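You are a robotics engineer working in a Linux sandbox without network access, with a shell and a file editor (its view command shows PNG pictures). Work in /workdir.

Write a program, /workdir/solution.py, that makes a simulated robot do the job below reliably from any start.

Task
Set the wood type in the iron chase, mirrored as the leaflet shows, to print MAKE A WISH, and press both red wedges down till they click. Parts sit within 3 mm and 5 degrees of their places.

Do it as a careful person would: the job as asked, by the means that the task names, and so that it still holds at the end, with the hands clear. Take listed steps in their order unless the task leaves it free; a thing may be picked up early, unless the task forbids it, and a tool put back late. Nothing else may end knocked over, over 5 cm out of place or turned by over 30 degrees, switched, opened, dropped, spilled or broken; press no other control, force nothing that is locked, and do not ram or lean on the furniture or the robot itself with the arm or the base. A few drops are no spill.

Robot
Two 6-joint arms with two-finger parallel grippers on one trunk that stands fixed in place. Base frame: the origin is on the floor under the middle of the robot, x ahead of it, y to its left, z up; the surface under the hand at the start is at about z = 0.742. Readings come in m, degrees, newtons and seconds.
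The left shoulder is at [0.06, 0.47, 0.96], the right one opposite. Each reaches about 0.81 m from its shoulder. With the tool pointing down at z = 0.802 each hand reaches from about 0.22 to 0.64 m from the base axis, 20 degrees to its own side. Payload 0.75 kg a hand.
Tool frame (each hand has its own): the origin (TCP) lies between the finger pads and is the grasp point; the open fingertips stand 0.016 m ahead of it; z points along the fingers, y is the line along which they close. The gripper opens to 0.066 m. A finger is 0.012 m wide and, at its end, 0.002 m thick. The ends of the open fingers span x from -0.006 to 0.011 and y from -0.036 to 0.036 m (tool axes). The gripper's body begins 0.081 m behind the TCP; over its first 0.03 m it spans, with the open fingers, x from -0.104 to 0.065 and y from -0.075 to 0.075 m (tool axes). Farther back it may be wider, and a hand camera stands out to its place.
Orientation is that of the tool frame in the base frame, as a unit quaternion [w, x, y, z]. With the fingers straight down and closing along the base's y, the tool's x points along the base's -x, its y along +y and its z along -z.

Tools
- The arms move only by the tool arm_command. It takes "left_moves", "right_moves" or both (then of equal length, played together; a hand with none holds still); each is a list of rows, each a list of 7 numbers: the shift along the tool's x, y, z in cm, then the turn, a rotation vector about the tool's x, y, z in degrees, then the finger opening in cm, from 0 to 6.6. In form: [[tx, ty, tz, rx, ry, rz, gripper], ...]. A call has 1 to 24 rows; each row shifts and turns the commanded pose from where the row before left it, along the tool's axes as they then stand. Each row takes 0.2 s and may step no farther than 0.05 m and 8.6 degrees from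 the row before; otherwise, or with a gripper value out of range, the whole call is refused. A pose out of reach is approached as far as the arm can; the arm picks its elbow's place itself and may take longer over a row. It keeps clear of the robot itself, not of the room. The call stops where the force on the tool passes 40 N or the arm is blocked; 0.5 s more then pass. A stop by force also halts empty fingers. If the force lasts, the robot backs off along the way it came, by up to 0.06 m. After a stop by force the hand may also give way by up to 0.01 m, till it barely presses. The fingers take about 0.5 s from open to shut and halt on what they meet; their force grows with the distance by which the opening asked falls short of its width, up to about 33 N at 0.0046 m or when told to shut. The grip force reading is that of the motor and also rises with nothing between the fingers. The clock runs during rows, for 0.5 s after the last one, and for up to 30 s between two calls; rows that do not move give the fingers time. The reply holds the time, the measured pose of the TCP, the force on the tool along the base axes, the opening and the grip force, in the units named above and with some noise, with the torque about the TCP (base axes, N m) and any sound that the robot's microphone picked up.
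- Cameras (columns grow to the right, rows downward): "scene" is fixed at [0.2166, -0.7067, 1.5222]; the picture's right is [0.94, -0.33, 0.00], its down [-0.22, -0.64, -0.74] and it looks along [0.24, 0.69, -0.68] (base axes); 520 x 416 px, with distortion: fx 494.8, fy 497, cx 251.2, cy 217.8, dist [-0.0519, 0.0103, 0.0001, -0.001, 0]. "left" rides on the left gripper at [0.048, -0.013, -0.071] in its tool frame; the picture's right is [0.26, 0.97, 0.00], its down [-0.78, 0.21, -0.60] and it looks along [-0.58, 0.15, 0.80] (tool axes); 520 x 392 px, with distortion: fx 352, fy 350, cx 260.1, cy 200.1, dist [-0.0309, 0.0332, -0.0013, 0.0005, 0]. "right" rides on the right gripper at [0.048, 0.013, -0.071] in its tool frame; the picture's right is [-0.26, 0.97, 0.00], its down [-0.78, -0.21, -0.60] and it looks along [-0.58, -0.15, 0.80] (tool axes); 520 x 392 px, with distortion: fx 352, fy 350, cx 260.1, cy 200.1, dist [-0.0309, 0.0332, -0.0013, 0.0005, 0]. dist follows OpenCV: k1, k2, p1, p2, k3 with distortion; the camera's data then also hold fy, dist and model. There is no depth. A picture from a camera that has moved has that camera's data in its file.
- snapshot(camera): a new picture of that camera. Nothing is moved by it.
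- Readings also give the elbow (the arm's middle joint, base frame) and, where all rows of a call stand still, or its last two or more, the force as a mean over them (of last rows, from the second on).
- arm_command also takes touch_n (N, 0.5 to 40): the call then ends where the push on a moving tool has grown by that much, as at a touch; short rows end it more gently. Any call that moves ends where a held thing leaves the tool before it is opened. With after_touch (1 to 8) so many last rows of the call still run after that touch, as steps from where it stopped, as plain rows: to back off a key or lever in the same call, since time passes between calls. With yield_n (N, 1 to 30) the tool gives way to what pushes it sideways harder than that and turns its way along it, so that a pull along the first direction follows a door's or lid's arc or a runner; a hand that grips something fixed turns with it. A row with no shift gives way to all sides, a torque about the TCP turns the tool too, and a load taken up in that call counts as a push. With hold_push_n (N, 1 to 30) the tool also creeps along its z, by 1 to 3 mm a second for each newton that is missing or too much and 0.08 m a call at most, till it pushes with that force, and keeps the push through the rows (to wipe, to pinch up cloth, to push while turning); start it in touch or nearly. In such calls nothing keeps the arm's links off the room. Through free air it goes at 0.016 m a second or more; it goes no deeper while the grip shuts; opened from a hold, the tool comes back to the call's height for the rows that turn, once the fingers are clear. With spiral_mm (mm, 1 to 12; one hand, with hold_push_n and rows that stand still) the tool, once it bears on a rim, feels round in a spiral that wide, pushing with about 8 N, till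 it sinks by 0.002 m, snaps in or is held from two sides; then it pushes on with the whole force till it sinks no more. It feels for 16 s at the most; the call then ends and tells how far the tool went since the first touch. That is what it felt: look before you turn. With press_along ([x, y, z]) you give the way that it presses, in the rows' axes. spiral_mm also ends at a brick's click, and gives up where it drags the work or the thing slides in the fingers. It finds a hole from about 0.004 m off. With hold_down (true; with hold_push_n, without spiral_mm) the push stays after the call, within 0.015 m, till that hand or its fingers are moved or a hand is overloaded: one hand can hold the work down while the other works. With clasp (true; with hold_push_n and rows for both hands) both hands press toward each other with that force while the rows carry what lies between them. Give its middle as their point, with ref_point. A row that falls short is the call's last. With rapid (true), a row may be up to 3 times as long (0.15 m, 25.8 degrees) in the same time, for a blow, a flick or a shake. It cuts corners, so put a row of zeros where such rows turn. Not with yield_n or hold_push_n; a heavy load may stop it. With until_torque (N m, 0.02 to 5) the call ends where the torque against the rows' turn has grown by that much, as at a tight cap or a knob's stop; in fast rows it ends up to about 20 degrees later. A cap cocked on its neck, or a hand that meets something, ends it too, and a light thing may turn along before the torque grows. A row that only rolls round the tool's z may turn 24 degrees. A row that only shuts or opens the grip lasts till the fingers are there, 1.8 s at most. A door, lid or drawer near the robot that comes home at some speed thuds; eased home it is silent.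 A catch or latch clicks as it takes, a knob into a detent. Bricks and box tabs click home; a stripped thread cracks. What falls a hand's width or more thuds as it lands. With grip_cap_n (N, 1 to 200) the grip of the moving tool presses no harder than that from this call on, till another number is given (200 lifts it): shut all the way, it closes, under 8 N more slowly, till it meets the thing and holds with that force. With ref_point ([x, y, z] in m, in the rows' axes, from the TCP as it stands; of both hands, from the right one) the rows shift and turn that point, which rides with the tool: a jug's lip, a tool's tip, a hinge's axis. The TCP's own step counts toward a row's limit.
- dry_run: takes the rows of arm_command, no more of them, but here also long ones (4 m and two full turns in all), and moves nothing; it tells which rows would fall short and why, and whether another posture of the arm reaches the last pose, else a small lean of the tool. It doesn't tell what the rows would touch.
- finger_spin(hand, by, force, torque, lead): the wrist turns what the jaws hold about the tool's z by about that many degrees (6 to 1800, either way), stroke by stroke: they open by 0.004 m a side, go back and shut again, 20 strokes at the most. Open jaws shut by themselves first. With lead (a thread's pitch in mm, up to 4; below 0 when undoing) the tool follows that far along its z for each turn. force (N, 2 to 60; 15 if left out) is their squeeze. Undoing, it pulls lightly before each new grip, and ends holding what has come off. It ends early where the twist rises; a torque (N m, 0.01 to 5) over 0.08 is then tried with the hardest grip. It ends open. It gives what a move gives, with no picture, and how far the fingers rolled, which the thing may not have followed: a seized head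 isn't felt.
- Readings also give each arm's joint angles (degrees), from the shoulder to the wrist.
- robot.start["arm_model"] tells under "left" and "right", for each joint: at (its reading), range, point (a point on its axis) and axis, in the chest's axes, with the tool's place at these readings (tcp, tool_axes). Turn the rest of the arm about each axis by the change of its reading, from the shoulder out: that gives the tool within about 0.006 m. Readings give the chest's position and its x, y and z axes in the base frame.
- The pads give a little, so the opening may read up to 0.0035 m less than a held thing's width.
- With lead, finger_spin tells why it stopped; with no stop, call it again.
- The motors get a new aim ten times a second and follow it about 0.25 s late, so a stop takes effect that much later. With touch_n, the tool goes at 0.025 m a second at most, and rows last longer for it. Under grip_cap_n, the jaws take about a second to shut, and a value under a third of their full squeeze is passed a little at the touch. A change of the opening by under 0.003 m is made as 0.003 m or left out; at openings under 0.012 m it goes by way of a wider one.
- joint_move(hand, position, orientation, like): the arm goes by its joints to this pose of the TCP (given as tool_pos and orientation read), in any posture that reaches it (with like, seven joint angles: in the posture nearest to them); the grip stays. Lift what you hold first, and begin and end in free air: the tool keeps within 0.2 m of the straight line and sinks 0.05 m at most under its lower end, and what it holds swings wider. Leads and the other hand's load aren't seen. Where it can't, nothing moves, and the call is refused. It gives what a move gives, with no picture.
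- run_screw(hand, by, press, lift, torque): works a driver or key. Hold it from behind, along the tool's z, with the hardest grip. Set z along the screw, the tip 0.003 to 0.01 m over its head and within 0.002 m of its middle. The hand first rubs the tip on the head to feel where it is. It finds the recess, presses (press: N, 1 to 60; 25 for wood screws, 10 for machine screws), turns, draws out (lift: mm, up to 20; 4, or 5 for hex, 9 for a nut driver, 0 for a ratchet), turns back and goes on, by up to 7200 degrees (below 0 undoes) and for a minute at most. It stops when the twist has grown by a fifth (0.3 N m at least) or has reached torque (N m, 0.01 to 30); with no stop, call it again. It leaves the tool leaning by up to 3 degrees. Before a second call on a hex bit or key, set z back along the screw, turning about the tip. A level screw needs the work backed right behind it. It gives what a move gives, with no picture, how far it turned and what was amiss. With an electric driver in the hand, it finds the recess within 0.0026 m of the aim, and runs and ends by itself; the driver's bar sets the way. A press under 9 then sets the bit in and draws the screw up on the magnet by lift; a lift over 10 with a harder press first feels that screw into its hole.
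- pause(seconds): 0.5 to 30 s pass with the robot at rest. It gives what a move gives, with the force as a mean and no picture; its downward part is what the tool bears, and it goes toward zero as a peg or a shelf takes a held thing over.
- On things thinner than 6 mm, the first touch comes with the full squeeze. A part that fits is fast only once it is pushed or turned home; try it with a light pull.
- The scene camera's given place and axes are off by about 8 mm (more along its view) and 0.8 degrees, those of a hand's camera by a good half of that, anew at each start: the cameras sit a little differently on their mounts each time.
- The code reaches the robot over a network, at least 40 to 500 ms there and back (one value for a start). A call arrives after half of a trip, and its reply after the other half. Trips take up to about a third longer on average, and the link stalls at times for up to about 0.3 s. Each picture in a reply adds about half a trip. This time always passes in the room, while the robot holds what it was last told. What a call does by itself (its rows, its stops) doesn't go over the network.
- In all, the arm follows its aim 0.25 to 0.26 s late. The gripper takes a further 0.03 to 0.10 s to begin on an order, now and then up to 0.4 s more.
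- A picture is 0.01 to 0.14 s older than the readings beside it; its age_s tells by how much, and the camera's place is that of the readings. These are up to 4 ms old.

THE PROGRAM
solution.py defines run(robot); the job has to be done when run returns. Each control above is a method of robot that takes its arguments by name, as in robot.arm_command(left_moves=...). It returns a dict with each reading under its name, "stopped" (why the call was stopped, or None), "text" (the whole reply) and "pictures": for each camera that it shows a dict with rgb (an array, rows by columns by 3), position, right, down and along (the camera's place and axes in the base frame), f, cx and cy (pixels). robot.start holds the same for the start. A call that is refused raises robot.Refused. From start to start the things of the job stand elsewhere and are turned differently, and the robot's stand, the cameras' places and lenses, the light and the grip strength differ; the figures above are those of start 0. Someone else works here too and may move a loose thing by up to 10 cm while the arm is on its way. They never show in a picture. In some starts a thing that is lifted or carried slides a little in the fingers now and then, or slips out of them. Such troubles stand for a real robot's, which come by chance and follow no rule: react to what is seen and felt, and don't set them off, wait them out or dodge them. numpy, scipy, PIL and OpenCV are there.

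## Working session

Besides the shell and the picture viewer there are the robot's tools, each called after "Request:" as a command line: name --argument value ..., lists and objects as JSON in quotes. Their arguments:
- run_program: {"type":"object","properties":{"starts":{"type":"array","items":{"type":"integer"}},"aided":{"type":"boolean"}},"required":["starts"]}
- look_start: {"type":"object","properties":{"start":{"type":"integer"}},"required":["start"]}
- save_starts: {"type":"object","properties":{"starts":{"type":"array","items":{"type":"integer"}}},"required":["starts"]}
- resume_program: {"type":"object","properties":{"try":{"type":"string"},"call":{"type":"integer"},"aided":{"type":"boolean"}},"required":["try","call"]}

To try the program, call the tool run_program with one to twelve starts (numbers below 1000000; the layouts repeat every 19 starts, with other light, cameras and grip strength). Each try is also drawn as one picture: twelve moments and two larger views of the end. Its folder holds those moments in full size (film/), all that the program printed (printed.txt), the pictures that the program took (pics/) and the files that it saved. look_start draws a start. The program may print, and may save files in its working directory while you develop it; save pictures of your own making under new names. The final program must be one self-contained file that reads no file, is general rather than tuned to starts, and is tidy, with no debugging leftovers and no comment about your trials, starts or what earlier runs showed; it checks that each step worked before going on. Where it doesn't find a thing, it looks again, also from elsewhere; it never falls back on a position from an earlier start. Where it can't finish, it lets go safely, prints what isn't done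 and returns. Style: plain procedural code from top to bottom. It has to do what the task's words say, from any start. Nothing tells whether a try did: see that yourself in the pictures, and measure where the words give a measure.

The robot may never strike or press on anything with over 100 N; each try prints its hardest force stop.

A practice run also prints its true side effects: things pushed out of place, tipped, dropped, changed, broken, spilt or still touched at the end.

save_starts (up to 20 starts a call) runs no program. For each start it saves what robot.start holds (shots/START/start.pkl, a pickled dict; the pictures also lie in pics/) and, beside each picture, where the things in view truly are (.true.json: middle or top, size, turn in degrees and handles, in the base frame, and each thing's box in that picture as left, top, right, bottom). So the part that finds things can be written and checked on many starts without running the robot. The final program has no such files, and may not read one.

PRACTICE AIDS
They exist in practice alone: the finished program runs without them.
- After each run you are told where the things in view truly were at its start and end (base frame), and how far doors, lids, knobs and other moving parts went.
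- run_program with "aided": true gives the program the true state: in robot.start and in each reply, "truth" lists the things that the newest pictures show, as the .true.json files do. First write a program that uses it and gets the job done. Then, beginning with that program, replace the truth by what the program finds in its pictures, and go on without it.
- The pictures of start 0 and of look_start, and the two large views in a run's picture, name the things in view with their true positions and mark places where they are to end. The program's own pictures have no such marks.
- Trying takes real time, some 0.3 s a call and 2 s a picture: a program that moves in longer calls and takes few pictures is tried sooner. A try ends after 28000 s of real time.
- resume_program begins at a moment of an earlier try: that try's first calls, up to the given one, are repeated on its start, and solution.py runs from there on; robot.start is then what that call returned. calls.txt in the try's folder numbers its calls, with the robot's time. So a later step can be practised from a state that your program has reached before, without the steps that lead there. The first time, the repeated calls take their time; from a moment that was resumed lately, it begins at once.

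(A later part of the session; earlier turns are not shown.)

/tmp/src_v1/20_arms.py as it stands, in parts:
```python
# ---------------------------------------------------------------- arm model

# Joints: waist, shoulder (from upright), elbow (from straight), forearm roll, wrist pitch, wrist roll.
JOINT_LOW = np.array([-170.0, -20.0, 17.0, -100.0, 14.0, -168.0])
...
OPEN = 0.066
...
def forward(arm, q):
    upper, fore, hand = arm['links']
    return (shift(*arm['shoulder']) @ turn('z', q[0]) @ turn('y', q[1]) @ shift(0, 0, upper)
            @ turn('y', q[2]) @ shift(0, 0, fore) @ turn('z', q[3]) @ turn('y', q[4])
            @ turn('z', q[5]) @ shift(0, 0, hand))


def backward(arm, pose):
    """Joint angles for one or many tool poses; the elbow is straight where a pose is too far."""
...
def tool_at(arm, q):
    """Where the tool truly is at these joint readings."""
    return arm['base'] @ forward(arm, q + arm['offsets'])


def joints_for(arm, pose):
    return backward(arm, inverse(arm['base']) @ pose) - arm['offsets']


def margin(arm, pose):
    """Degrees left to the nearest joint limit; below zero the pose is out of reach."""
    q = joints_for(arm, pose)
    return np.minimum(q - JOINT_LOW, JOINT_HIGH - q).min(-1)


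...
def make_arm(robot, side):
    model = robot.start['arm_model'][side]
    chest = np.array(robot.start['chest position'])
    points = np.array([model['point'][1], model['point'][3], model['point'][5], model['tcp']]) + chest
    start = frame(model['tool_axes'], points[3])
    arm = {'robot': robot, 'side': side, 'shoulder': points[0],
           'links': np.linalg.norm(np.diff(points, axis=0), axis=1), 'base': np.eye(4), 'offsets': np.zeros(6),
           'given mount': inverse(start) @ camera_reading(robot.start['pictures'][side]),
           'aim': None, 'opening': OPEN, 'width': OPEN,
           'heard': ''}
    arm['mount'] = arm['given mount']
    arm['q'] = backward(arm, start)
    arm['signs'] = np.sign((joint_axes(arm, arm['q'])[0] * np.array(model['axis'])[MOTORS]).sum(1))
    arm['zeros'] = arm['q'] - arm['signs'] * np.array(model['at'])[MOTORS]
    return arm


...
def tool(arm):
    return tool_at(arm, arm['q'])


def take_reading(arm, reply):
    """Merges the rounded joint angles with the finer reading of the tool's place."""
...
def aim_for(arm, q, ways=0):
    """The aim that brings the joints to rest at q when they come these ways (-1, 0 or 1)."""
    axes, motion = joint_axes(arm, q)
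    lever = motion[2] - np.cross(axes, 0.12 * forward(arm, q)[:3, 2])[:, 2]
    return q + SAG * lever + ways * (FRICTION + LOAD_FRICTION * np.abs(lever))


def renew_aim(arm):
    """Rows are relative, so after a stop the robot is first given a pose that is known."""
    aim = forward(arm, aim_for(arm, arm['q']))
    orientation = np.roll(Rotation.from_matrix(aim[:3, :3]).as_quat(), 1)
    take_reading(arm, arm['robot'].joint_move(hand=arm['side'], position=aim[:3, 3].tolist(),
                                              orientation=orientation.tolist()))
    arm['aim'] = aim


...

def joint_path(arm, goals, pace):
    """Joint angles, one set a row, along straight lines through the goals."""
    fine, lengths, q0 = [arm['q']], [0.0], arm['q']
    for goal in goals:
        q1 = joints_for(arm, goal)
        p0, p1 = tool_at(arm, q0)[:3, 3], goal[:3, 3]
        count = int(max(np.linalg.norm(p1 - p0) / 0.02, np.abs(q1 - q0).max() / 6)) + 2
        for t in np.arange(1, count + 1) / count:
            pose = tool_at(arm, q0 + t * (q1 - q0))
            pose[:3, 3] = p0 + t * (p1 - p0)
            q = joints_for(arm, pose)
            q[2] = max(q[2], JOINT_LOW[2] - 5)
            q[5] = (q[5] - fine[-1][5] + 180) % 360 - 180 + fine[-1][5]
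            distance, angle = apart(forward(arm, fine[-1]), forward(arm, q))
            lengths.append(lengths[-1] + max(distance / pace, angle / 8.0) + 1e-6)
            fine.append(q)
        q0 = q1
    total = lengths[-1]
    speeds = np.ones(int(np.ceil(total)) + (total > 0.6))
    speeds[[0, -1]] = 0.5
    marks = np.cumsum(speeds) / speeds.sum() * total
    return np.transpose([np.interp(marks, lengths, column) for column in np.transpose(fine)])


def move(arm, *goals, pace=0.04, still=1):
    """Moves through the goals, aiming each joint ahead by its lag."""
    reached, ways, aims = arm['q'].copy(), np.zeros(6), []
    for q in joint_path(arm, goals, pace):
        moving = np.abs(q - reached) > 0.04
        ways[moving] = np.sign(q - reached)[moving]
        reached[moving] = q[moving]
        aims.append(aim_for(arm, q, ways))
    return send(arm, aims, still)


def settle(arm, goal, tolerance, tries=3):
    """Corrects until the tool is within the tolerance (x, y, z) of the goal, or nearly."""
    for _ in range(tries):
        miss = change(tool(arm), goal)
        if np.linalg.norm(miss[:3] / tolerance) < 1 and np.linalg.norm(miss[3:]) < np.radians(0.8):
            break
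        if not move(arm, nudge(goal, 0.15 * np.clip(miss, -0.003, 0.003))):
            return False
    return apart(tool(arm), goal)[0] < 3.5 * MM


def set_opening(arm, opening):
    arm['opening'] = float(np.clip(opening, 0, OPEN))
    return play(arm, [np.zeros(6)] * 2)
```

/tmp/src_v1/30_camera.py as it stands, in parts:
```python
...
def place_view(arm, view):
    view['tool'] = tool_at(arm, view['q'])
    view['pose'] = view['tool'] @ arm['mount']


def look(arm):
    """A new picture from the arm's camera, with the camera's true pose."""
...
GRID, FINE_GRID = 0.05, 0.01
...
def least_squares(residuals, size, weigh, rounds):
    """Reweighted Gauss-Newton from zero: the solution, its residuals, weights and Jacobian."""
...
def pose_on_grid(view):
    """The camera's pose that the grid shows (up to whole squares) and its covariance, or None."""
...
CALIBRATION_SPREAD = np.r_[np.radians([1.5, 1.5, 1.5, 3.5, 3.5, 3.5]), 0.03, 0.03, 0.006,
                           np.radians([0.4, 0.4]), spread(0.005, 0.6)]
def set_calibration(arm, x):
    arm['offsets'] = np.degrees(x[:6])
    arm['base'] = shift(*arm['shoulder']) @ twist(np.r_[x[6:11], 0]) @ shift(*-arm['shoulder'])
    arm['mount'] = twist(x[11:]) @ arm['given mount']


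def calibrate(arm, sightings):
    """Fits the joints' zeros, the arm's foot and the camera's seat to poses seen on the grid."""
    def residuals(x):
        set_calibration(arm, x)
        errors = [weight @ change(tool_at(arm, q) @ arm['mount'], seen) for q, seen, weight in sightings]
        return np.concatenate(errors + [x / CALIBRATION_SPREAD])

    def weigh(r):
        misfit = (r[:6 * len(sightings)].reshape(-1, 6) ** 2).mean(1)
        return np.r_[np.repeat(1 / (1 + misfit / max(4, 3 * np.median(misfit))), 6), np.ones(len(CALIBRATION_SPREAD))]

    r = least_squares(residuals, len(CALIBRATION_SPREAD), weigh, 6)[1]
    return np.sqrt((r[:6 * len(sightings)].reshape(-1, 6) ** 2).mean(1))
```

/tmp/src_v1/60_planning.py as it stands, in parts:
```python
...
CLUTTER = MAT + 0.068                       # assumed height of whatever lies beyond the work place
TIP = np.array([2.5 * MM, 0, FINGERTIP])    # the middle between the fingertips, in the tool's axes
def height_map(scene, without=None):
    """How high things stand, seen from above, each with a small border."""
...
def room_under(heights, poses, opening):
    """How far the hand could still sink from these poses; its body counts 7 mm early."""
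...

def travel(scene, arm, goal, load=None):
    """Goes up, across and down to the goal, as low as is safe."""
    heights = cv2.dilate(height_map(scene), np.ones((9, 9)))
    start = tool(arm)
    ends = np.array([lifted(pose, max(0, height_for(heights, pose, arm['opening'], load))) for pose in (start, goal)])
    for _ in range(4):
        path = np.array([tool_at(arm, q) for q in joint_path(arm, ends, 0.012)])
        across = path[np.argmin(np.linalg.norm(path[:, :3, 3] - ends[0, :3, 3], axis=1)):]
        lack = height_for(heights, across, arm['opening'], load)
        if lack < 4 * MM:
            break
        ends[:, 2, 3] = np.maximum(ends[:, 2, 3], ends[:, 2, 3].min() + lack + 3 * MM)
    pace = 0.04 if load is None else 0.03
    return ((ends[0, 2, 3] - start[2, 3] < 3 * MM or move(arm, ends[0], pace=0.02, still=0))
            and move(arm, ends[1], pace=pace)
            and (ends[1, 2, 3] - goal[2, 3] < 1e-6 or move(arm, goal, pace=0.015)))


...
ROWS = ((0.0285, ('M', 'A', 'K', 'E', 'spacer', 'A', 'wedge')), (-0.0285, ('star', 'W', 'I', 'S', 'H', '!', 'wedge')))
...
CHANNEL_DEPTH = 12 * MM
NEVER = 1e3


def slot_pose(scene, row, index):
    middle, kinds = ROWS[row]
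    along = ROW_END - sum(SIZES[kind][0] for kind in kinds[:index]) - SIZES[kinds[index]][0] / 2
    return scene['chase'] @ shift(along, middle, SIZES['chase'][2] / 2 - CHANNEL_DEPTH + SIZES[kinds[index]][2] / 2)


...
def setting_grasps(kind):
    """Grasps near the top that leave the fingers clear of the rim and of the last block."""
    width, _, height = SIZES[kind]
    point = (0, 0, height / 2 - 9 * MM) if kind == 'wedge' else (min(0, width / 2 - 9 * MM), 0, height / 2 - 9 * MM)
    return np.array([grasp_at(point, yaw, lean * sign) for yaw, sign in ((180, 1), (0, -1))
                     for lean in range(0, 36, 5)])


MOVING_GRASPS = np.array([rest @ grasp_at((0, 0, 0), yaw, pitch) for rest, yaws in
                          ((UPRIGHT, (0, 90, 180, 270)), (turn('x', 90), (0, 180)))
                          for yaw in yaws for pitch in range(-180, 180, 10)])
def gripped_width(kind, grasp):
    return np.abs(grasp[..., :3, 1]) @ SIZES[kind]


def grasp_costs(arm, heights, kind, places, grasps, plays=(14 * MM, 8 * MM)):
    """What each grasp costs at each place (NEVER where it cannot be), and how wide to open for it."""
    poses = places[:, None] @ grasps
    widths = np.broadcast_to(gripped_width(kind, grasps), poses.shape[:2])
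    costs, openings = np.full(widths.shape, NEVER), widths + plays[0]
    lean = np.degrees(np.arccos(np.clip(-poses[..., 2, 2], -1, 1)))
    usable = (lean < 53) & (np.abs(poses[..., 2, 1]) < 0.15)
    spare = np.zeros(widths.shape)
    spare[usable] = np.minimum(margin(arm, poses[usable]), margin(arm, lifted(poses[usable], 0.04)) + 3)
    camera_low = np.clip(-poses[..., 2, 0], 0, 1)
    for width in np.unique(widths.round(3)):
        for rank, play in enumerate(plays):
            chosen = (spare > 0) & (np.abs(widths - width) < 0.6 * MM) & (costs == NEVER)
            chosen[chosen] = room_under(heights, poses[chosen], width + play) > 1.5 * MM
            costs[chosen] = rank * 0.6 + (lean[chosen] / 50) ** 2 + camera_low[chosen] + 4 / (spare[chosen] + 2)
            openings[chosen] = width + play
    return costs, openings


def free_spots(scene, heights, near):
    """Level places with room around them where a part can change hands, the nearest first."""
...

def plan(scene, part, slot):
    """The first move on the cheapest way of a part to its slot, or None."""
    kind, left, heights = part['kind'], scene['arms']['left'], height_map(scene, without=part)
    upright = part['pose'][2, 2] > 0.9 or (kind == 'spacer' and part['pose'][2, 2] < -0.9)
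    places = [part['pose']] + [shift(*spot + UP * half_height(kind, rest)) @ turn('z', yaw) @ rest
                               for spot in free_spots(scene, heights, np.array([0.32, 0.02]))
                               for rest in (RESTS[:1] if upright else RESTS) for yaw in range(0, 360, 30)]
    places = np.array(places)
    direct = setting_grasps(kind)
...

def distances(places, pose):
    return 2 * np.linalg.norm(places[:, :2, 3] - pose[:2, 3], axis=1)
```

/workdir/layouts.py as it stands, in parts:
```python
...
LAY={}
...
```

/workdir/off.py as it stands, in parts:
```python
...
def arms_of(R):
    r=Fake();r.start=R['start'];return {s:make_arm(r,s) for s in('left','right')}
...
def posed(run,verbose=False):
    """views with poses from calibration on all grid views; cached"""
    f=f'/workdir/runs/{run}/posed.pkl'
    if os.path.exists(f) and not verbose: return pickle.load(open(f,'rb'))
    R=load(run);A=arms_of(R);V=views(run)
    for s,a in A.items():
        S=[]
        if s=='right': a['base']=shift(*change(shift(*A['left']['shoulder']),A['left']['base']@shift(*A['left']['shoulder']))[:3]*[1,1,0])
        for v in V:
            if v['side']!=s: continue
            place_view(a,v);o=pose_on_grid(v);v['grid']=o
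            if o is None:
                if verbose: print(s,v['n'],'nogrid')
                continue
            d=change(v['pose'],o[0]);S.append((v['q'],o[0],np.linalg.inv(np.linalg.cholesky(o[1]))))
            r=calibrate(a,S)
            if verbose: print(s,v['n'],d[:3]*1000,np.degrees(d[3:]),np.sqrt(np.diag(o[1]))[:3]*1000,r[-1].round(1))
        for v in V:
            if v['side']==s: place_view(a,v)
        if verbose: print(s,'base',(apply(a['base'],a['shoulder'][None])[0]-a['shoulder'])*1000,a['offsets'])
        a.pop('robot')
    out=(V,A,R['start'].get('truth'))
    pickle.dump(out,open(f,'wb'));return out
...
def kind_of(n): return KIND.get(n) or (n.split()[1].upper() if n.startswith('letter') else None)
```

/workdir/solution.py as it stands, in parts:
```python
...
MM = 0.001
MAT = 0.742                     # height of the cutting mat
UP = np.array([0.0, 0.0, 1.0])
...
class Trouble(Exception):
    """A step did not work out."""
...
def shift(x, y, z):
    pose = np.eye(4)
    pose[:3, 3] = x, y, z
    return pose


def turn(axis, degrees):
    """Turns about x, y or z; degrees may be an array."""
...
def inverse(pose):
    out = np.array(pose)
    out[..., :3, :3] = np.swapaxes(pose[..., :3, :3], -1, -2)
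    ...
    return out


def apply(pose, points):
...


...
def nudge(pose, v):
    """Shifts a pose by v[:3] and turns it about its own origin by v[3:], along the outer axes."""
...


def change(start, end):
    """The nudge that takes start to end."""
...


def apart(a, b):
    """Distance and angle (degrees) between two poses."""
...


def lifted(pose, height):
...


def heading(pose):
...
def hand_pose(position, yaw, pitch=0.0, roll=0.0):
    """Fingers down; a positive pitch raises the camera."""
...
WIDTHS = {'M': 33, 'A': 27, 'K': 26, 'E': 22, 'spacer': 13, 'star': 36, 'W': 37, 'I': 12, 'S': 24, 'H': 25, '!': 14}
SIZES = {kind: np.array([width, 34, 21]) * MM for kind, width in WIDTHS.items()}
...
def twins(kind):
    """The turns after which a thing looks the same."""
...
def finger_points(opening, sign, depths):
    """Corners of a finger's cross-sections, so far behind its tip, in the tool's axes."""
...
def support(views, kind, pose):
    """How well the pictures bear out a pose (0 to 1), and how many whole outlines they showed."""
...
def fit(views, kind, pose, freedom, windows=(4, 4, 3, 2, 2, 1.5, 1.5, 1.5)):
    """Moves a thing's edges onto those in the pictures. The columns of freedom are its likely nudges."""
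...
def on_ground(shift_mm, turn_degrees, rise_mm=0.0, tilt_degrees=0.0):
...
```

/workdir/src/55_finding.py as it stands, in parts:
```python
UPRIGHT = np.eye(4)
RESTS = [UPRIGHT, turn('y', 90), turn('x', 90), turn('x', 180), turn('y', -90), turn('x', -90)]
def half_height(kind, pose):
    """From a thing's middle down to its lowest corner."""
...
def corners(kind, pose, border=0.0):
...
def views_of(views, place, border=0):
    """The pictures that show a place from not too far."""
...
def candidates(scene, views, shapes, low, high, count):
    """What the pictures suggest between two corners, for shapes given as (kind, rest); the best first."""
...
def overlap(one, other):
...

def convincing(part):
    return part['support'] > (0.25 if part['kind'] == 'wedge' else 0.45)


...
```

```bash
cd /workdir && python3 - <<'E'
def sub(f,a,b,n=1):
    s=open(f).read();assert a in s,(f,a);open(f,'w').write(s.replace(a,b) if n==0 else s.replace(a,b,n))
def between(f,a,b,new):
    s=open(f).read();i=s.index(a);j=s.index(b,i) if b else len(s);open(f,'w').write(s[:i]+new+s[j:])
f='src/20_arms.py'
sub(f,"""           'aim': None, 'opening': OPEN, 'width': OPEN,
           'heard': ''}""","""           'sightings': [], 'aim': None, 'opening': OPEN, 'width': OPEN, 'load': None, 'heard': ''}""")
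between(f,"def renew_aim","def joint_path",'''def command(arm, name, **arguments):
    """Gives a command and takes its readings. A stop or a refusal is a trouble."""
    try:
        reply = getattr(arm['robot'], name)(**arguments)
    except arm['robot'].Refused as refusal:
        arm['aim'] = None
        raise Trouble(f'the robot refused a move: {refusal}')
    take_reading(arm, reply)
    if reply['stopped']:
        arm['aim'] = None
        raise Trouble(f"the {arm['side']} arm stopped: {reply['stopped']}")


def renew_aim(arm):
    """Rows are relative, so after a stop the robot is first given a pose that is known."""
    aim = forward(arm, aim_for(arm, arm['q']))
    orientation = np.roll(Rotation.from_matrix(aim[:3, :3]).as_quat(), 1)
    command(arm, 'joint_move', hand=arm['side'], position=aim[:3, 3].tolist(), orientation=orientation.tolist())
    arm['aim'] = aim


def play(arm, rows, **options):
    """Plays rows of shifts and turns with the present opening."""
    for first in range(0, len(rows), 24):
        moves = [[*map(float, row), arm['opening'] * 100] for row in rows[first:first + 24]]
        command(arm, 'arm_command', **{arm['side'] + '_moves': moves}, **options)


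def send(arm, aims, still=1):
    """Plays a list of joint aims."""
    if arm['aim'] is None:
        renew_aim(arm)
    rows = []
    for q in aims:
        goal = forward(arm, q)
        distance, angle = apart(arm['aim'], goal)
        pieces = int(max(distance / 0.049, angle / 8.5)) + 1
        step = change(arm['aim'], goal) / pieces
        for _ in range(pieces):
            axes = arm['aim'][:3, :3]
            rows.append([*(step[:3] @ axes * 100), *np.degrees(step[3:] @ axes)])
            arm['aim'] = nudge(arm['aim'], step)
    play(arm, rows + [np.zeros(6)] * still)


''')
between(f,"    return send(arm, aims, still)",None,'''    send(arm, aims, still)


def settle(arm, goal, tolerance, tries=3):
    """Corrects until the tool is within the tolerance (x, y, z) of the goal, or nearly."""
    for _ in range(tries):
        miss = change(tool(arm), goal)
        note('    settle', miss[:3] * 1000, np.degrees(miss[3:]))
        if np.linalg.norm(miss[:3] / tolerance) < 1 and np.linalg.norm(miss[3:]) < np.radians(0.8):
            break
        move(arm, nudge(goal, 0.15 * np.clip(miss, -0.003, 0.003)))
    if apart(tool(arm), goal)[0] > 5 * MM:
        raise Trouble(f"the {arm['side']} hand does not get to its place")


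def set_opening(arm, opening):
    arm['opening'] = float(np.clip(opening, 0, OPEN))
    play(arm, [np.zeros(6)] * 2)
''')
f='src/30_camera.py'
sub(f,"def calibrate(arm, sightings):","def calibrate(arm):")
sub(f,"""seat to poses seen on the grid.\"\"\"
""","""seat to poses seen on the grid.\"\"\"
    sightings = arm['sightings']

""")
sub(f,"""    r = least_squares(residuals, len(CALIBRATION_SPREAD), weigh, 6)[1]
    return np.sqrt((r[:6 * len(sightings)].reshape(-1, 6) ** 2).mean(1))
""","""    set_calibration(arm, least_squares(residuals, len(CALIBRATION_SPREAD), weigh, 6)[0])
""")
f='src/55_finding.py'
between(f,"def convincing",None,'''CONVINCING = 0.45
USUAL_SHAPES = [(kind, UPRIGHT) for kind in WIDTHS] + [('wedge', RESTS[1])]
WIDE_WINDOWS = (9, 7, 5, 3, 2, 1.5, 1.5)


def recognise(scene, views, place, reach, shapes=USUAL_SHAPES):
    """Renews the loose parts around a place: each spot goes to the shape that explains it best."""
    pool = []
    for part in scene['loose']:
        near = views_of(views, part['pose'][:3, 3])
        pose, score, coverage = part['pose'], 0, 0
        if (np.abs(pose[:2, 3] - place[:2]) < reach).all():
            pose = fit(near, part['kind'], pose, on_ground(2, 4), WIDE_WINDOWS)
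            score, coverage = support(near, part['kind'], pose)
            note('    again', part['kind'], round(score, 2), round(coverage, 2), change(part['pose'], pose)[[0, 1, 5]] * [1000, 1000, 57.3])
        if coverage < 0.6:
            pool.append((2, part))
        elif score > CONVINCING:
            part['pose'] = pose
            pool.append((score + (0.3 if part['kind'] == 'wedge' else 0.04), part))
    count = 2 if np.max(reach) < 0.1 else 4
    for part in candidates(scene, views, shapes, place[:2] - reach, place[:2] + reach, count):
        if part['support'] > CONVINCING and not any(overlap(part, other) for other in scene['set']):
            pool.append((part['support'], part))
    scene['loose'] = []
    for _, part in sorted(pool, key=lambda entry: -entry[0]):
        if not any(overlap(part, other) for other in scene['loose']):
            scene['loose'].append(part)
''')
f='src/60_planning.py'
between(f,"    pace = 0.04 if load is None","\n\n# ------","""    if ends[0, 2, 3] - start[2, 3] > 3 * MM:
        move(arm, ends[0], pace=0.02, still=0)
    move(arm, ends[1], pace=0.04 if load is None else 0.03)
    if ends[1, 2, 3] > goal[2, 3]:
        move(arm, goal, pace=0.015)
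""")
sub(f,"def travel(scene, arm, goal, load=None):","def travel(scene, arm, goal):")
sub(f,"    start = tool(arm)\n","""    start, load = tool(arm), None
    if arm['load']:
        ticks = np.stack(np.meshgrid(*[(-0.5, 0, 0.5)] * 3), -1).reshape(-1, 3)
        load = apply(arm['load']['pose'], ticks * SIZES[arm['load']['kind']])
""")
between(f,"def plan(","def distances",'''def resting_places(scene, heights, kind, rests, near):
    return np.array([shift(*spot + UP * half_height(kind, rest)) @ turn('z', yaw) @ rest
                     for spot in free_spots(scene, heights, near)
                     for rest in rests for yaw in range(0, 360, 30)]).reshape(-1, 4, 4)


def plan(scene, part, slot, skew):
    """The first move on the cheapest way of a part to its slot; the closing fingers turn it by skew first."""
    kind, left, heights = part['kind'], scene['arms']['left'], height_map(scene, without=part)
    start = nudge(part['pose'], np.radians([0, 0, 0, 0, 0, skew]))
    plays = np.array([14, 8]) * MM + abs(skew) * 0.35 * MM
    upright = start[2, 2] > 0.9 or (kind == 'spacer' and start[2, 2] < -0.9)
    places = np.r_[start[None], resting_places(scene, heights, kind, RESTS[:1] if upright else RESTS, HANDOVER)]
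    direct = setting_grasps(kind)
    at_slot = grasp_costs(left, np.where(heights < CLUTTER - MM, MAT, CLUTTER), kind, slot[None], direct, plays)[0][0]
    direct = np.concatenate([twin @ direct for twin in twins(kind)])
    setting, set_openings = grasp_costs(left, heights, kind, places, direct, plays)
    setting += np.tile(at_slot, len(twins(kind))) + distances(places, slot)[:, None]
    arms = list(scene['arms'].values())
    moving, openings = (np.concatenate(x, 1) for x in
                        zip(*(grasp_costs(arm, heights, kind, places, MOVING_GRASPS, plays) for arm in arms)))
    unsteady = 0.5 * (np.abs(places[:, 2, 2]) < 0.9) + distances(places, start)
    remaining = setting.min(1)
    for _ in range(3):
        onward = moving[1:] + (remaining + unsteady)[1:, None]
        via = moving + onward.min(0, initial=NEVER) + 2
        remaining = np.minimum(remaining, via.min(1))
    step = {'part': part, 'cost': remaining[0], 'skew': skew, 'final': setting[0].min() <= via[0].min()}
    if step['final'] or remaining[0] >= NEVER:
        k = np.argmin(setting[0])
        return dict(step, arm=left, grasp=direct[k], opening=set_openings[0, k],
                    to=slot @ inverse(twins(kind)[k // len(at_slot)]))
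    k = np.argmin(via[0])
    return dict(step, arm=arms[k // len(MOVING_GRASPS)], grasp=MOVING_GRASPS[k % len(MOVING_GRASPS)],
                opening=openings[0, k], to=places[1 + np.argmin(onward[:, k])])


def best_step(scene, kind, slot):
    """The next move that brings a part of this kind nearer to the slot, or None."""
    for skews in ((0,), (-20, 20), (-35, 35)):
        steps = [plan(scene, part, slot, skew) for part in scene['loose'] if part['kind'] == kind for skew in skews]
        steps = [step for step in steps if step['cost'] < NEVER]
        if steps:
            return min(steps, key=lambda step: step['cost'])
    return None


''')
sub(f,"def grasp_costs(arm, heights, kind, places, grasps, plays=(14 * MM, 8 * MM)):","def grasp_costs(arm, heights, kind, places, grasps, plays):")
sub(f,"NEVER = 1e3\n","NEVER = 1e3\nHANDOVER = np.array([0.32, 0.02])           # where both hands reach best\n")
E
cat > src/70_looking.py <<'E'


# ---------------------------------------------------------------- looking around

PARKED = {'left': (0.30, 0.40, 0.95), 'right': (0.30, -0.40, 0.95)}
# Position, yaw, pitch and roll of views that cover each arm's side and turn all of its joints.
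TOURS = {
    'left': [((0.42, 0.13, 0.97), 20, 35, 5), ((0.32, 0.02, 0.99), 10, 25, 10), ((0.46, 0.03, 0.96), 50, 40, 10),
             ((0.38, 0.02, 0.97), 90, 25, -15), ((0.53, 0.07, 0.98), 120, 40, 5), ((0.55, 0.29, 0.87), 120, -10, 5),
             ((0.42, 0.34, 0.97), 40, 40, 15), ((0.55, 0.17, 0.94), -10, -10, 5), ((0.42, 0.31, 0.98), -170, 40, 0),
             ((0.47, 0.0, 0.94), 170, 35, 10), ((0.32, 0.15, 0.9), -90, 30, 0)],
    'right': [((0.32, -0.02, 0.91), -30, 40, -5), ((0.52, -0.06, 0.91), -90, 25, 0),
              ((0.31, -0.15, 0.92), -90, 35, 15), ((0.35, -0.27, 0.97), -20, 30, 5),
              ((0.46, -0.32, 0.99), -30, 30, -10), ((0.51, -0.14, 0.92), 30, -10, -5),
              ((0.37, -0.18, 0.88), 90, -10, 5), ((0.27, -0.08, 0.93), 120, 35, -5),
              ((0.35, -0.11, 0.96), 140, 35, -10), ((0.42, -0.04, 0.95), 160, 40, 10),
              ((0.52, -0.03, 0.94), -160, 35, 5), ((0.3, -0.36, 0.99), 100, 25, 0), ((0.4, -0.36, 0.98), 30, 25, 0)]}
WORK_MIDDLE, WORK_REACH = np.array([0.43, -0.02]), np.array([0.24, 0.46])
SIGHT_LINE = np.array([-0.35, 0, 0.937])    # a line of sight that the fingers leave free, in the tool's axes


def as_read(arm, pose):
    """The true pose at which the readings show this one."""
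    return tool_at(arm, backward(arm, pose))


def go(scene, arm, goal):
    if 'tray' in scene:
        travel(scene, arm, goal)
    else:
        move(arm, goal)


def park(scene, arm):
    goal = as_read(arm, hand_pose(PARKED[arm['side']], 0))
    if apart(tool(arm), goal)[0] > 0.02:
        go(scene, arm, goal)


def take_turn(scene, arm):
    """One arm works at a time; the other waits aside."""
    for other in scene['arms'].values():
        if other is not arm:
            park(scene, other)


def tour(scene, arm):
    """Pictures of the arm's whole side; on the first tour they also calibrate it."""
    take_turn(scene, arm)
    set_opening(arm, OPEN)
    views = []
    for stop in TOURS[arm['side']]:
        go(scene, arm, as_read(arm, hand_pose(*stop)))
        views.append(look(arm))
        seen = 'tray' not in scene and pose_on_grid(views[-1])
        if seen:
            arm['sightings'].append((arm['q'], seen[0], np.linalg.inv(np.linalg.cholesky(seen[1]))))
            calibrate(arm)
    if len(arm['sightings']) < 4:
        raise Trouble("the mat's grid is not to be seen")
    return views


def locate(views, kind):
    found = candidates({}, views, [(kind, UPRIGHT)], WORK_MIDDLE - WORK_REACH - 0.1, WORK_MIDDLE + WORK_REACH + 0.1, 2)
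    note(kind, [round(c['support'], 2) for c in found])
    if not found or found[0]['support'] < 0.28:
        raise Trouble(f'the {kind} is not to be seen')
    return found[0]['pose']


def survey(scene):
    """Calibrates both arms in one frame, then finds the chase, the tray and the parts."""
    left, right = scene['arms']['left'], scene['arms']['right']
    left_views = tour(scene, left)
    right['base'] = shift(*np.r_[change(forward(left, left['q']), tool(left))[:2], 0])
    right_views = tour(scene, right)
    for view in left_views + right_views:
        place_view(scene['arms'][view['side']], view)
    tray = locate(right_views, 'tray')
    squares = [shift(x * GRID, y * GRID, 0) for x in (0, -1, 1) for y in (0, -1, 1)]
    note('squares', [round(support(left_views, 'tray', fit(left_views, 'tray', s @ tray, on_ground(0.3, 0.1)))[0], 2) for s in squares])
    square = max(squares, key=lambda square: support(left_views, 'tray', square @ tray)[0])
    right['base'] = square @ right['base']
    for view in right_views:
        place_view(right, view)
    scene['chase'], scene['tray'] = locate(left_views, 'chase'), square @ tray
    recognise(scene, left_views + right_views, WORK_MIDDLE, WORK_REACH)


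def look_at(scene, place, headings, distance, slant):
    """Pictures of a place, looking as nearly along each heading and as far from plumb as an arm can."""
    heights = cv2.dilate(height_map(scene), np.ones((9, 9)))
    choices = []
    for arm in scene['arms'].values():
        options = [(yaw, lean) for yaw in range(0, 360, 15) for lean in range(slant - 20, slant + 11, 10)]
        poses = np.array([hand_pose(place, yaw, 20 - lean) for yaw, lean in options])
        poses = poses @ shift(*-(arm['mount'][:3, 3] + SIGHT_LINE * distance))
        usable = (margin(arm, poses) > 3) & (room_under(heights, poses, OPEN) > 12 * MM)
        off = np.abs((np.array(options)[:, :1] - headings + 180) % 360 - 180) + np.abs(np.array(options)[:, 1:] - slant)
        costs = np.where(usable[:, None], off, NEVER)
        choices.append((costs.min(0).sum(), arm, poses[np.unique(costs.argmin(0))]))
    cost, arm, poses = min(choices, key=lambda choice: choice[0])
    if cost >= NEVER:
        return []
    take_turn(scene, arm)
    set_opening(arm, OPEN)
    views = []
    for pose in sorted(poses, key=lambda pose: joints_for(arm, pose)[5]):
        travel(scene, arm, pose)
        views.append(look(arm))
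    return views


def missing_kinds(scene):
    wanted = [kind for _, kinds in ROWS for kind in kinds]
    known = [part['kind'] for part in scene['loose'] + scene['set']]
    return [kind for kind in dict.fromkeys(wanted) if known.count(kind) < wanted.count(kind)]


def recognise_all(scene, views, place, reach):
    """Recognises the parts, and looks for those that are then missing in every way that they can lie."""
    recognise(scene, views, place, reach)
    missing = missing_kinds(scene)
    note('missing', missing)
    if missing:
        recognise(scene, views, place, reach, [(kind, rest) for kind in missing for rest in RESTS])
        note('missing', missing_kinds(scene))


def search_near(scene, place):
    recognise_all(scene, look_at(scene, place, (0, 90, 180, 270), 0.26, 25), place, 0.14)


def search_everywhere(scene):
    views = tour(scene, scene['arms']['right']) + tour(scene, scene['arms']['left'])
    scene['chase'], scene['tray'], scene['loose'] = locate(views, 'chase'), locate(views, 'tray'), []
    recognise_all(scene, views, WORK_MIDDLE, WORK_REACH)


def check_taper(scene, wedge):
    """Looks at a wedge from both ends to tell which way it tapers."""
    along = np.degrees(np.arctan2(wedge['pose'][1, 1], wedge['pose'][0, 1]))
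    views = look_at(scene, wedge['pose'][:3, 3], (along, along + 180), 0.17, 45)
    poses = [fit(views, 'wedge', wedge['pose'] @ flip, on_ground(2, 4, 0.5), WIDE_WINDOWS)
             for flip in (np.eye(4), turn('y', 180))]
    scores = [support(views, 'wedge', pose)[0] for pose in poses]
    note('taper', np.round(scores, 2))
    if max(scores) > CONVINCING:
        wedge['pose'] = poses[np.argmax(scores)]
    wedge['checked'] = True
E
cat > src/80_handling.py <<'E'


# ---------------------------------------------------------------- picking up and putting down

def holding(arm):
    load = arm['load']
    return load is not None and -4.5 * MM < arm['width'] - gripped_width(load['kind'], inverse(load['pose'])) < 3 * MM


def rise(arm, height):
    """Goes straight up, as far as that is within reach."""
    while height > 0.02 and margin(arm, lifted(tool(arm), height)) < -4:
        height -= 0.005
    move(arm, lifted(tool(arm), height), pace=0.012)


def pick(scene, step):
    """Looks at the part from close by and grips it. False if it is not as it was thought to be."""
    arm, part = step['arm'], step['part']
    before = part['pose']

    def grasp():
        return nudge(part['pose'], np.radians([0, 0, 0, 0, 0, step['skew']])) @ step['grasp']

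    take_turn(scene, arm)
    set_opening(arm, step['opening'] + 10 * MM)
    travel(scene, arm, lifted(grasp() @ shift(0, 0, -0.04), 0.012))
    recognise(scene, [look(arm)], before[:3, 3], 0.065)
    if not any(other is part for other in scene['loose']):
        if part['kind'] in missing_kinds(scene):
            search_near(scene, before[:3, 3])
        return False
    goal = grasp()
    if margin(arm, goal) < -2 or room_under(height_map(scene, without=part), goal, step['opening']) < 0:
        note('no longer clear')
        return False
    tips = apply(goal, TIP[None])[0, 2]
    hover = lifted(goal, corners(part['kind'], part['pose'])[:, 2].max() + 9 * MM - tips)
    arm['opening'] = step['opening']
    move(arm, hover, pace=0.015)
    settle(arm, hover, np.array([1.5, 1.5, 3]) * MM)
    move(arm, goal, pace=0.007)
    note('  at grasp', change(goal, tool(arm))[:3] * 1000)
    if apart(tool(arm), goal)[0] > 4.5 * MM:
        raise Trouble('the fingers met something on their way down')
    set_opening(arm, 0)
    held = inverse(step['grasp'])
    held[[0, 2], 3] += (inverse(tool(arm)) @ goal)[[0, 2], 3]
    arm['load'] = {'kind': part['kind'], 'pose': held}
    scene['loose'] = [other for other in scene['loose'] if other is not part]
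    note('  width', arm['width'] * 1000, gripped_width(part['kind'], step['grasp']) * 1000)
    if not holding(arm):
        raise Trouble('the fingers did not close on the part')
    return True


def check_load(arm):
    """Sees how the part sits in the fingers now, and returns the picture."""
    if not holding(arm):
        raise Trouble('the part has left the fingers')
    view, kind = look(arm), arm['load']['kind']
    freedom = np.kron(np.eye(2), view['tool'][:3, :3]) * np.r_[np.array([3, 0.5, 3]) * MM, np.radians([1, 8, 1.5])]
    best, best_score = None, CONVINCING - 0.1
    slides = [(x, z, angle) for x in (0, -6, 6) for z in (0, 6) for angle in (0, -15, 15)]
    for x, z, angle in slides:
        guess = view['tool'] @ nudge(arm['load']['pose'], [x * MM, 0, z * MM, 0, np.radians(angle), 0])
        pose = fit([view], kind, guess, freedom, WIDE_WINDOWS)
        score, coverage = support([view], kind, pose)
        if score > best_score:
            best, best_score = pose, score + 0.03
        if best_score > 0.6:
            break
    if best is None:
        note('  load unclear', score, coverage)
        return view
    held = inverse(view['tool']) @ best
    note('  load', round(best_score - 0.03, 2), round(coverage, 2), (x, z, angle), change(arm['load']['pose'], held) * np.repeat([1000, 57.3], 3))
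    arm['load']['pose'] = held
    keep('held', (kind, best))
    return view


def tool_for(arm, place):
    """The tool's pose that brings its load to a place."""
    goal = place @ inverse(arm['load']['pose'])
    if margin(arm, goal) < -4:
        raise Trouble('the place is out of reach with the part held like this')
    return goal


def release(arm, play):
    """Opens a little and rises. Returns the part, at the pose where it was let go."""
    part = {'kind': arm['load']['kind'], 'pose': tool(arm) @ arm['load']['pose']}
    arm['load'] = None
    set_opening(arm, arm['width'] + play)
    rise(arm, 0.035)
    return part


def put_down(scene, arm, place):
    travel(scene, arm, tool_for(arm, lifted(place, 0.014)))
    check_load(arm)
    goal = tool_for(arm, place)
    lowest = room_under(height_map(scene), goal, arm['width'] + 10 * MM)
    move(arm, lifted(goal, 0.008), lifted(goal, max(-1.5 * MM, -lowest)), pace=0.005)
    note('  put', change(goal, tool(arm))[:3] * 1000, lowest * 1000)
    if tool(arm)[2, 3] - goal[2, 3] > 7 * MM:
        raise Trouble('something lies where the part was to be put down')
    part = release(arm, 11 * MM)
    part['pose'] = shift(*part['pose'][:2, 3] - place[:2, 3], 0) @ place
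    scene['loose'].append(part)


def lay_aside(scene, arm):
    """Puts the load on a free spot nearby, lying as it best can."""
    heights, kind = height_map(scene), arm['load']['kind']
    places = resting_places(scene, heights, kind, RESTS, tool(arm)[:2, 3])
    costs = grasp_costs(arm, heights, kind, places, inverse(arm['load']['pose'])[None], (10 * MM,))[0][:, 0]
    costs += distances(places, tool(arm)) + (places[:, 2, 2] < 0.9)
    if costs.min(initial=NEVER) >= NEVER:
        raise Trouble('there is no free spot for the part')
    put_down(scene, arm, places[np.argmin(costs)])


def recover(scene):
    """After a trouble: frees the hands and looks what has become of things."""
    for arm in scene['arms'].values():
        place = tool(arm)[:3, 3]
        if holding(arm):
            lay_aside(scene, arm)
        elif arm['load'] or place[2] < MAT + 0.06:
            arm['load'] = None
            set_opening(arm, max(arm['width'] + 6 * MM, arm['opening']))
            rise(arm, 0.04)
            search_near(scene, np.r_[place[:2], MAT + 0.015])


# ---------------------------------------------------------------- setting the type

def insert(scene, arm, slot):
    """Lowers the load into the channel a little short of its slot, slides it home and lets go."""
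    kind = arm['load']['kind']
    seat = inverse(scene['chase']) @ slot
    short = shift(-0.4 * MM if kind == 'wedge' else -4 * MM, 0, 0)
    travel(scene, arm, tool_for(arm, lifted(scene['chase'] @ short @ seat, 0.036)))
    for attempt in range(5):
        view = check_load(arm)
        chase = fit([view], 'chase', scene['chase'], on_ground(1, 0.3))
        note('  chase', support([view], 'chase', chase), change(scene['chase'], chase)[[0, 1, 5]] * [1000, 1000, 57.3])
        chase = scene['chase']
        entry, home = tool_for(arm, chase @ short @ seat), tool_for(arm, chase @ seat)
        tips = apply(entry, np.r_[finger_points(arm['width'], -1, [0]), finger_points(arm['width'], 1, [0])])
        spare = max(0, MAT + SIZES['chase'][2] + 1.5 * MM - tips[:, 2].min())
        hover = lifted(entry, CHANNEL_DEPTH + 3.5 * MM)
        move(arm, hover, pace=0.008)
        settle(arm, hover, np.array([0.6, 2, 2]) * MM)
        move(arm, lifted(entry, spare), pace=0.004)
        miss = change(entry, tool(arm))
        note('  down', miss[:3] * 1000, np.degrees(miss[3:]), 'spare', spare * 1000)
        if miss[2] < CHANNEL_DEPTH - 3.5 * MM or (kind == 'wedge' and miss[2] < CHANNEL_DEPTH - 2.5 * MM):
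            break
        move(arm, lifted(hover, 3 * MM), pace=0.008)
    else:
        raise Trouble('the part does not go into the channel')
    if kind != 'wedge':
        move(arm, shift(*chase[:3, 0] * 2.5 * MM) @ lifted(home, spare), pace=0.003)
        note('  slid', change(home, tool(arm))[:3] * 1000)
    release(arm, 9 * MM)


def seen_in_slot(views, kind, slot):
    """How far a part is from its slot (along the row, upward, and turned), or None if it is not seen there."""
    axes = np.kron(np.eye(2), slot[:3, :3])
    freedom = axes * np.r_[np.array([3, 0.5, 2]) * MM, np.radians([0.5, 3, 1])]
    poses = [fit(views, kind, slot @ shift(x * MM, 0, z * MM), freedom, WIDE_WINDOWS)
             for x, z in ((0, 0), (-4, 0), (0, 5))]
    scores = [support(views, kind, pose)[0] for pose in poses]
    pose = poses[np.argmax(scores)]
    note('  in slot', kind, np.round(scores, 2), change(slot, pose) * np.repeat([1000, 57.3], 3))
    keep('slot', (kind, pose))
    return pose if max(scores) > CONVINCING - 0.1 else None


def press(scene, place, forces):
    """Presses on a part's top with the nearly closed fingertips, harder each time, until it clicks."""
    arm = scene['arms']['left']
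    poses = np.array([hand_pose(place, heading(scene['chase']) + yaw, pitch) @ shift(*-TIP)
                      for pitch in (0, 5, -5, 10, -10, 20, -20) for yaw in (0, 180)])
    goal = poses[np.argmax(margin(arm, poses) > 3)]
    arm['opening'] = 14 * MM
    travel(scene, arm, lifted(goal, 8 * MM))
    settle(arm, lifted(goal, 8 * MM), np.array([1.5, 1, 3]) * MM)
    move(arm, goal, pace=0.004)
    arm['heard'] = ''
    for force in forces:
        play(arm, [np.zeros(6)] * 10, hold_push_n=force, press_along=(-goal[2, :3]).tolist())
        note('  pressed', force, change(goal, tool(arm))[:3] * 1000)
        if 'click' in arm['heard']:
            break
    arm['aim'] = None
    play(arm, [np.r_[goal[2, :3] * 1.5, 0, 0, 0]] * 4)
    return 'click' in arm['heard']


def fill_slot(scene, row, index):
    kind, searches = ROWS[row][1][index], 0
    for _ in range(12):
        try:
            for part in scene['loose']:
                if kind == part['kind'] == 'wedge' and not part.get('checked'):
                    check_taper(scene, part)
            step = best_step(scene, kind, slot_pose(scene, row, index))
            if step is None:
                searches += 1
                if searches > 2:
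                    break
                search_everywhere(scene)
                continue
            note('STEP', kind, step['arm']['side'], 'final' * int(step['final']), round(step['cost'], 1), step['skew'], step['part']['pose'][:3, 3] * 1000, '->', step['to'][:3, 3] * 1000)
            if not pick(scene, step):
                continue
            if not step['final']:
                put_down(scene, step['arm'], step['to'])
                continue
            insert(scene, step['arm'], step['to'])
            slot = slot_pose(scene, row, index)
            pose = seen_in_slot([look(step['arm'])], kind, slot)
            scene['set'].append({'kind': kind, 'pose': slot if pose is None else pose})
            if kind == 'wedge':
                press(scene, scene['set'][-1]['pose'][:3, 3] + UP * 15 * MM, (10, 20, 30))
            return
        except Trouble as trouble:
            note('TROUBLE', trouble)
            recover(scene)
    raise Trouble(f'the {kind} could not be set')
E
cat > src/90_main.py <<'E'


def run(robot):
    scene = {'arms': {side: make_arm(robot, side) for side in ('left', 'right')}, 'loose': [], 'set': []}
    keep('scene', scene)
    try:
        survey(scene)
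        note([(p['kind'], round(p['support'], 2)) for p in scene['loose']])
        for row, index in [(row, index) for row in (0, 1) for index in range(6)] + [(0, 6), (1, 6)]:
            fill_slot(scene, row, index)
    except Trouble as trouble:
        print('Not done:', trouble)
    for arm in scene['arms'].values():
        park(scene, arm)
E
cat > dev.py <<'E'

# ---- development recorder
import pickle as _pickle, time as _time, traceback as _tb, copy as _copy
np.set_printoptions(precision=1,suppress=True,linewidth=170,legacy='1.25')
REC={'calls':[],'notes':[]}
_log=open('log.txt','w');_S={}
def note(*a):
    print(f"[{len(REC['calls'])}]",*a,file=_log,flush=True)
def _snap():
    sc=_S['scene'];return _copy.deepcopy({**sc,'arms':{s:{k:v for k,v in a.items() if k not in('robot','heard','sightings')} for s,a in sc['arms'].items()}})
def keep(tag,x):
    if tag=='scene': _S['scene']=x;return
    REC['notes'].append((len(REC['calls']),tag,x))
    if tag=='view' and 'scene' in _S: REC['notes'].append((len(REC['calls']),'scene',_snap()))
def _strip(r):
    r=dict(r)
    if 'pictures' in r: r['pictures']={c:{k:v for k,v in p.items() if k!='rgb'} for c,p in r['pictures'].items()}
    return r
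class _Rec:
    def __init__(s,r): s._r=r;s.start=r.start;s.Refused=r.Refused;REC['start']=_strip(r.start)
    def __getattr__(s,n):
        def f(**k):
            try: r=getattr(s._r,n)(**k)
            except s._r.Refused as e:
                note('REFUSED',n,e);raise
            REC['calls'].append((n,k,_strip(r)))
            ex=[l for l in r['text'].split('\n') if not l.startswith(('left_','right_','t:','chest','left joints','right joints','taken'))]
            if r['stopped'] or ex: note('   >>',n,r['stopped'],ex)
            return r
        return f
_run=run
def run(robot):
    t=_time.time();c=_time.process_time()
    try: _run(_Rec(robot))
    except Exception:
        note(_tb.format_exc());raise
    finally:
        note('real',round(_time.time()-t),'cpu',round(_time.process_time()-c))
        if 'scene' in _S: REC['notes'].append((len(REC['calls']),'scene',_snap()))
        _pickle.dump(REC,open('rec.pkl','wb'))
E
cat > build.sh <<'E'
#!/bin/bash
cd /workdir; cat src/*.py $1 dev.py > solution.py; python3 -m py_compile solution.py && echo built
E
cat > tplan.py <<'E'
exec(open('off.py').read());exec(open('layouts.py').read())
A=arms_of(load('005_start0'));rng=np.random.default_rng(int(sys.argv[1]))
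def scene_of(T):
    c=[t for t in T if 'chase' in t['name']][0]['centre']
    sc={'arms':A,'chase':shift(*c)@turn('z',-90),'tray':shift(c[0]-0.02,c[1]-0.3,0.75)@turn('z',-90),'set':[],'loose':[]}
    for t in T:
        k=kind_of(t['name'])
        if k in WIDTHS: sc['loose'].append({'kind':k,'pose':shift(*t['centre'][:2],t['foot_top_z'][0]+0.0105)@turn('z',t['yaw'])})
        if k=='wedge': sc['loose'].append({'kind':k,'pose':shift(*t['centre'])@turn('z',t['yaw']+180)@RESTS[1]})
    return sc
ORDER=[(r,i) for r in(0,1) for i in range(6)]+[(0,6),(1,6)]
def pitch_of(T): return round(np.degrees(np.arcsin(T[2,0])))
if __name__=='__main__':
 for s in map(int,sys.argv[2:]):
    sc=scene_of(LAY[s]);out=[];t0=time.time();n=0
    for r,i in ORDER:
        k=ROWS[r][1][i];slot=slot_pose(sc,r,i);txt=k[:2]+':'
        for it in range(5):
            st=best_step(sc,k,slot)
            if not st: txt+='FAIL';p=[p for p in sc['loose'] if p['kind']==k][0];break
            p=st['part'];n+=1
            txt+=f"{st['arm']['side'][0]}{pitch_of(p['pose']@st['grasp'])}"+('' if st['opening']-gripped_width(k,st['grasp'])>0.01 else 't')+(f"s{st['skew']}" if st['skew'] else '')
            if st['final']: break
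            p['pose']=st['to']
        sc['loose']=[x for x in sc['loose'] if x is not p];sc['set'].append({'kind':k,'pose':slot});out.append(txt)
    print(s,n,round(time.time()-t0),*out)
E
python3 - <<'E'
s=open('/workdir/off.py').read()
s=s.replace("S.append((v['q'],o[0],np.linalg.inv(np.linalg.cholesky(o[1]))))\n            r=calibrate(a,S)","a['sightings'].append((v['q'],o[0],np.linalg.inv(np.linalg.cholesky(o[1]))))\n            calibrate(a);r=np.zeros(1)")
open('/workdir/off.py','w').write(s)
E
python3 tplan.py 0 4 13 5 && ./build.sh
```

```text
4 23 3 M:r30l5 A:l0 K:l-15 E:l0 sp:r0l10 A:r20l0 st:l0 W:l35 I:r10l5 S:l35 H:l5 !:l40s-20l0 we:r20l-50l5 we:r0r40l0
13 25 2 M:r30l5 A:l0 K:r10l5 E:r10l5 sp:l5 A:r20l5 st:l30 W:r0l10 I:r10l5 S:l35 H:l5 !:l40s-20l0 we:r0r40l0 we:r10r40l0
5 25 2 M:r20l15 A:l30l10 K:r20l5 E:r20l5 sp:l20 A:r10l15 st:r0l15 W:r-10l15 I:l30 S:r-50l0 H:l0 !:r20l0 we:r40l5 we:r-50l0
built
```

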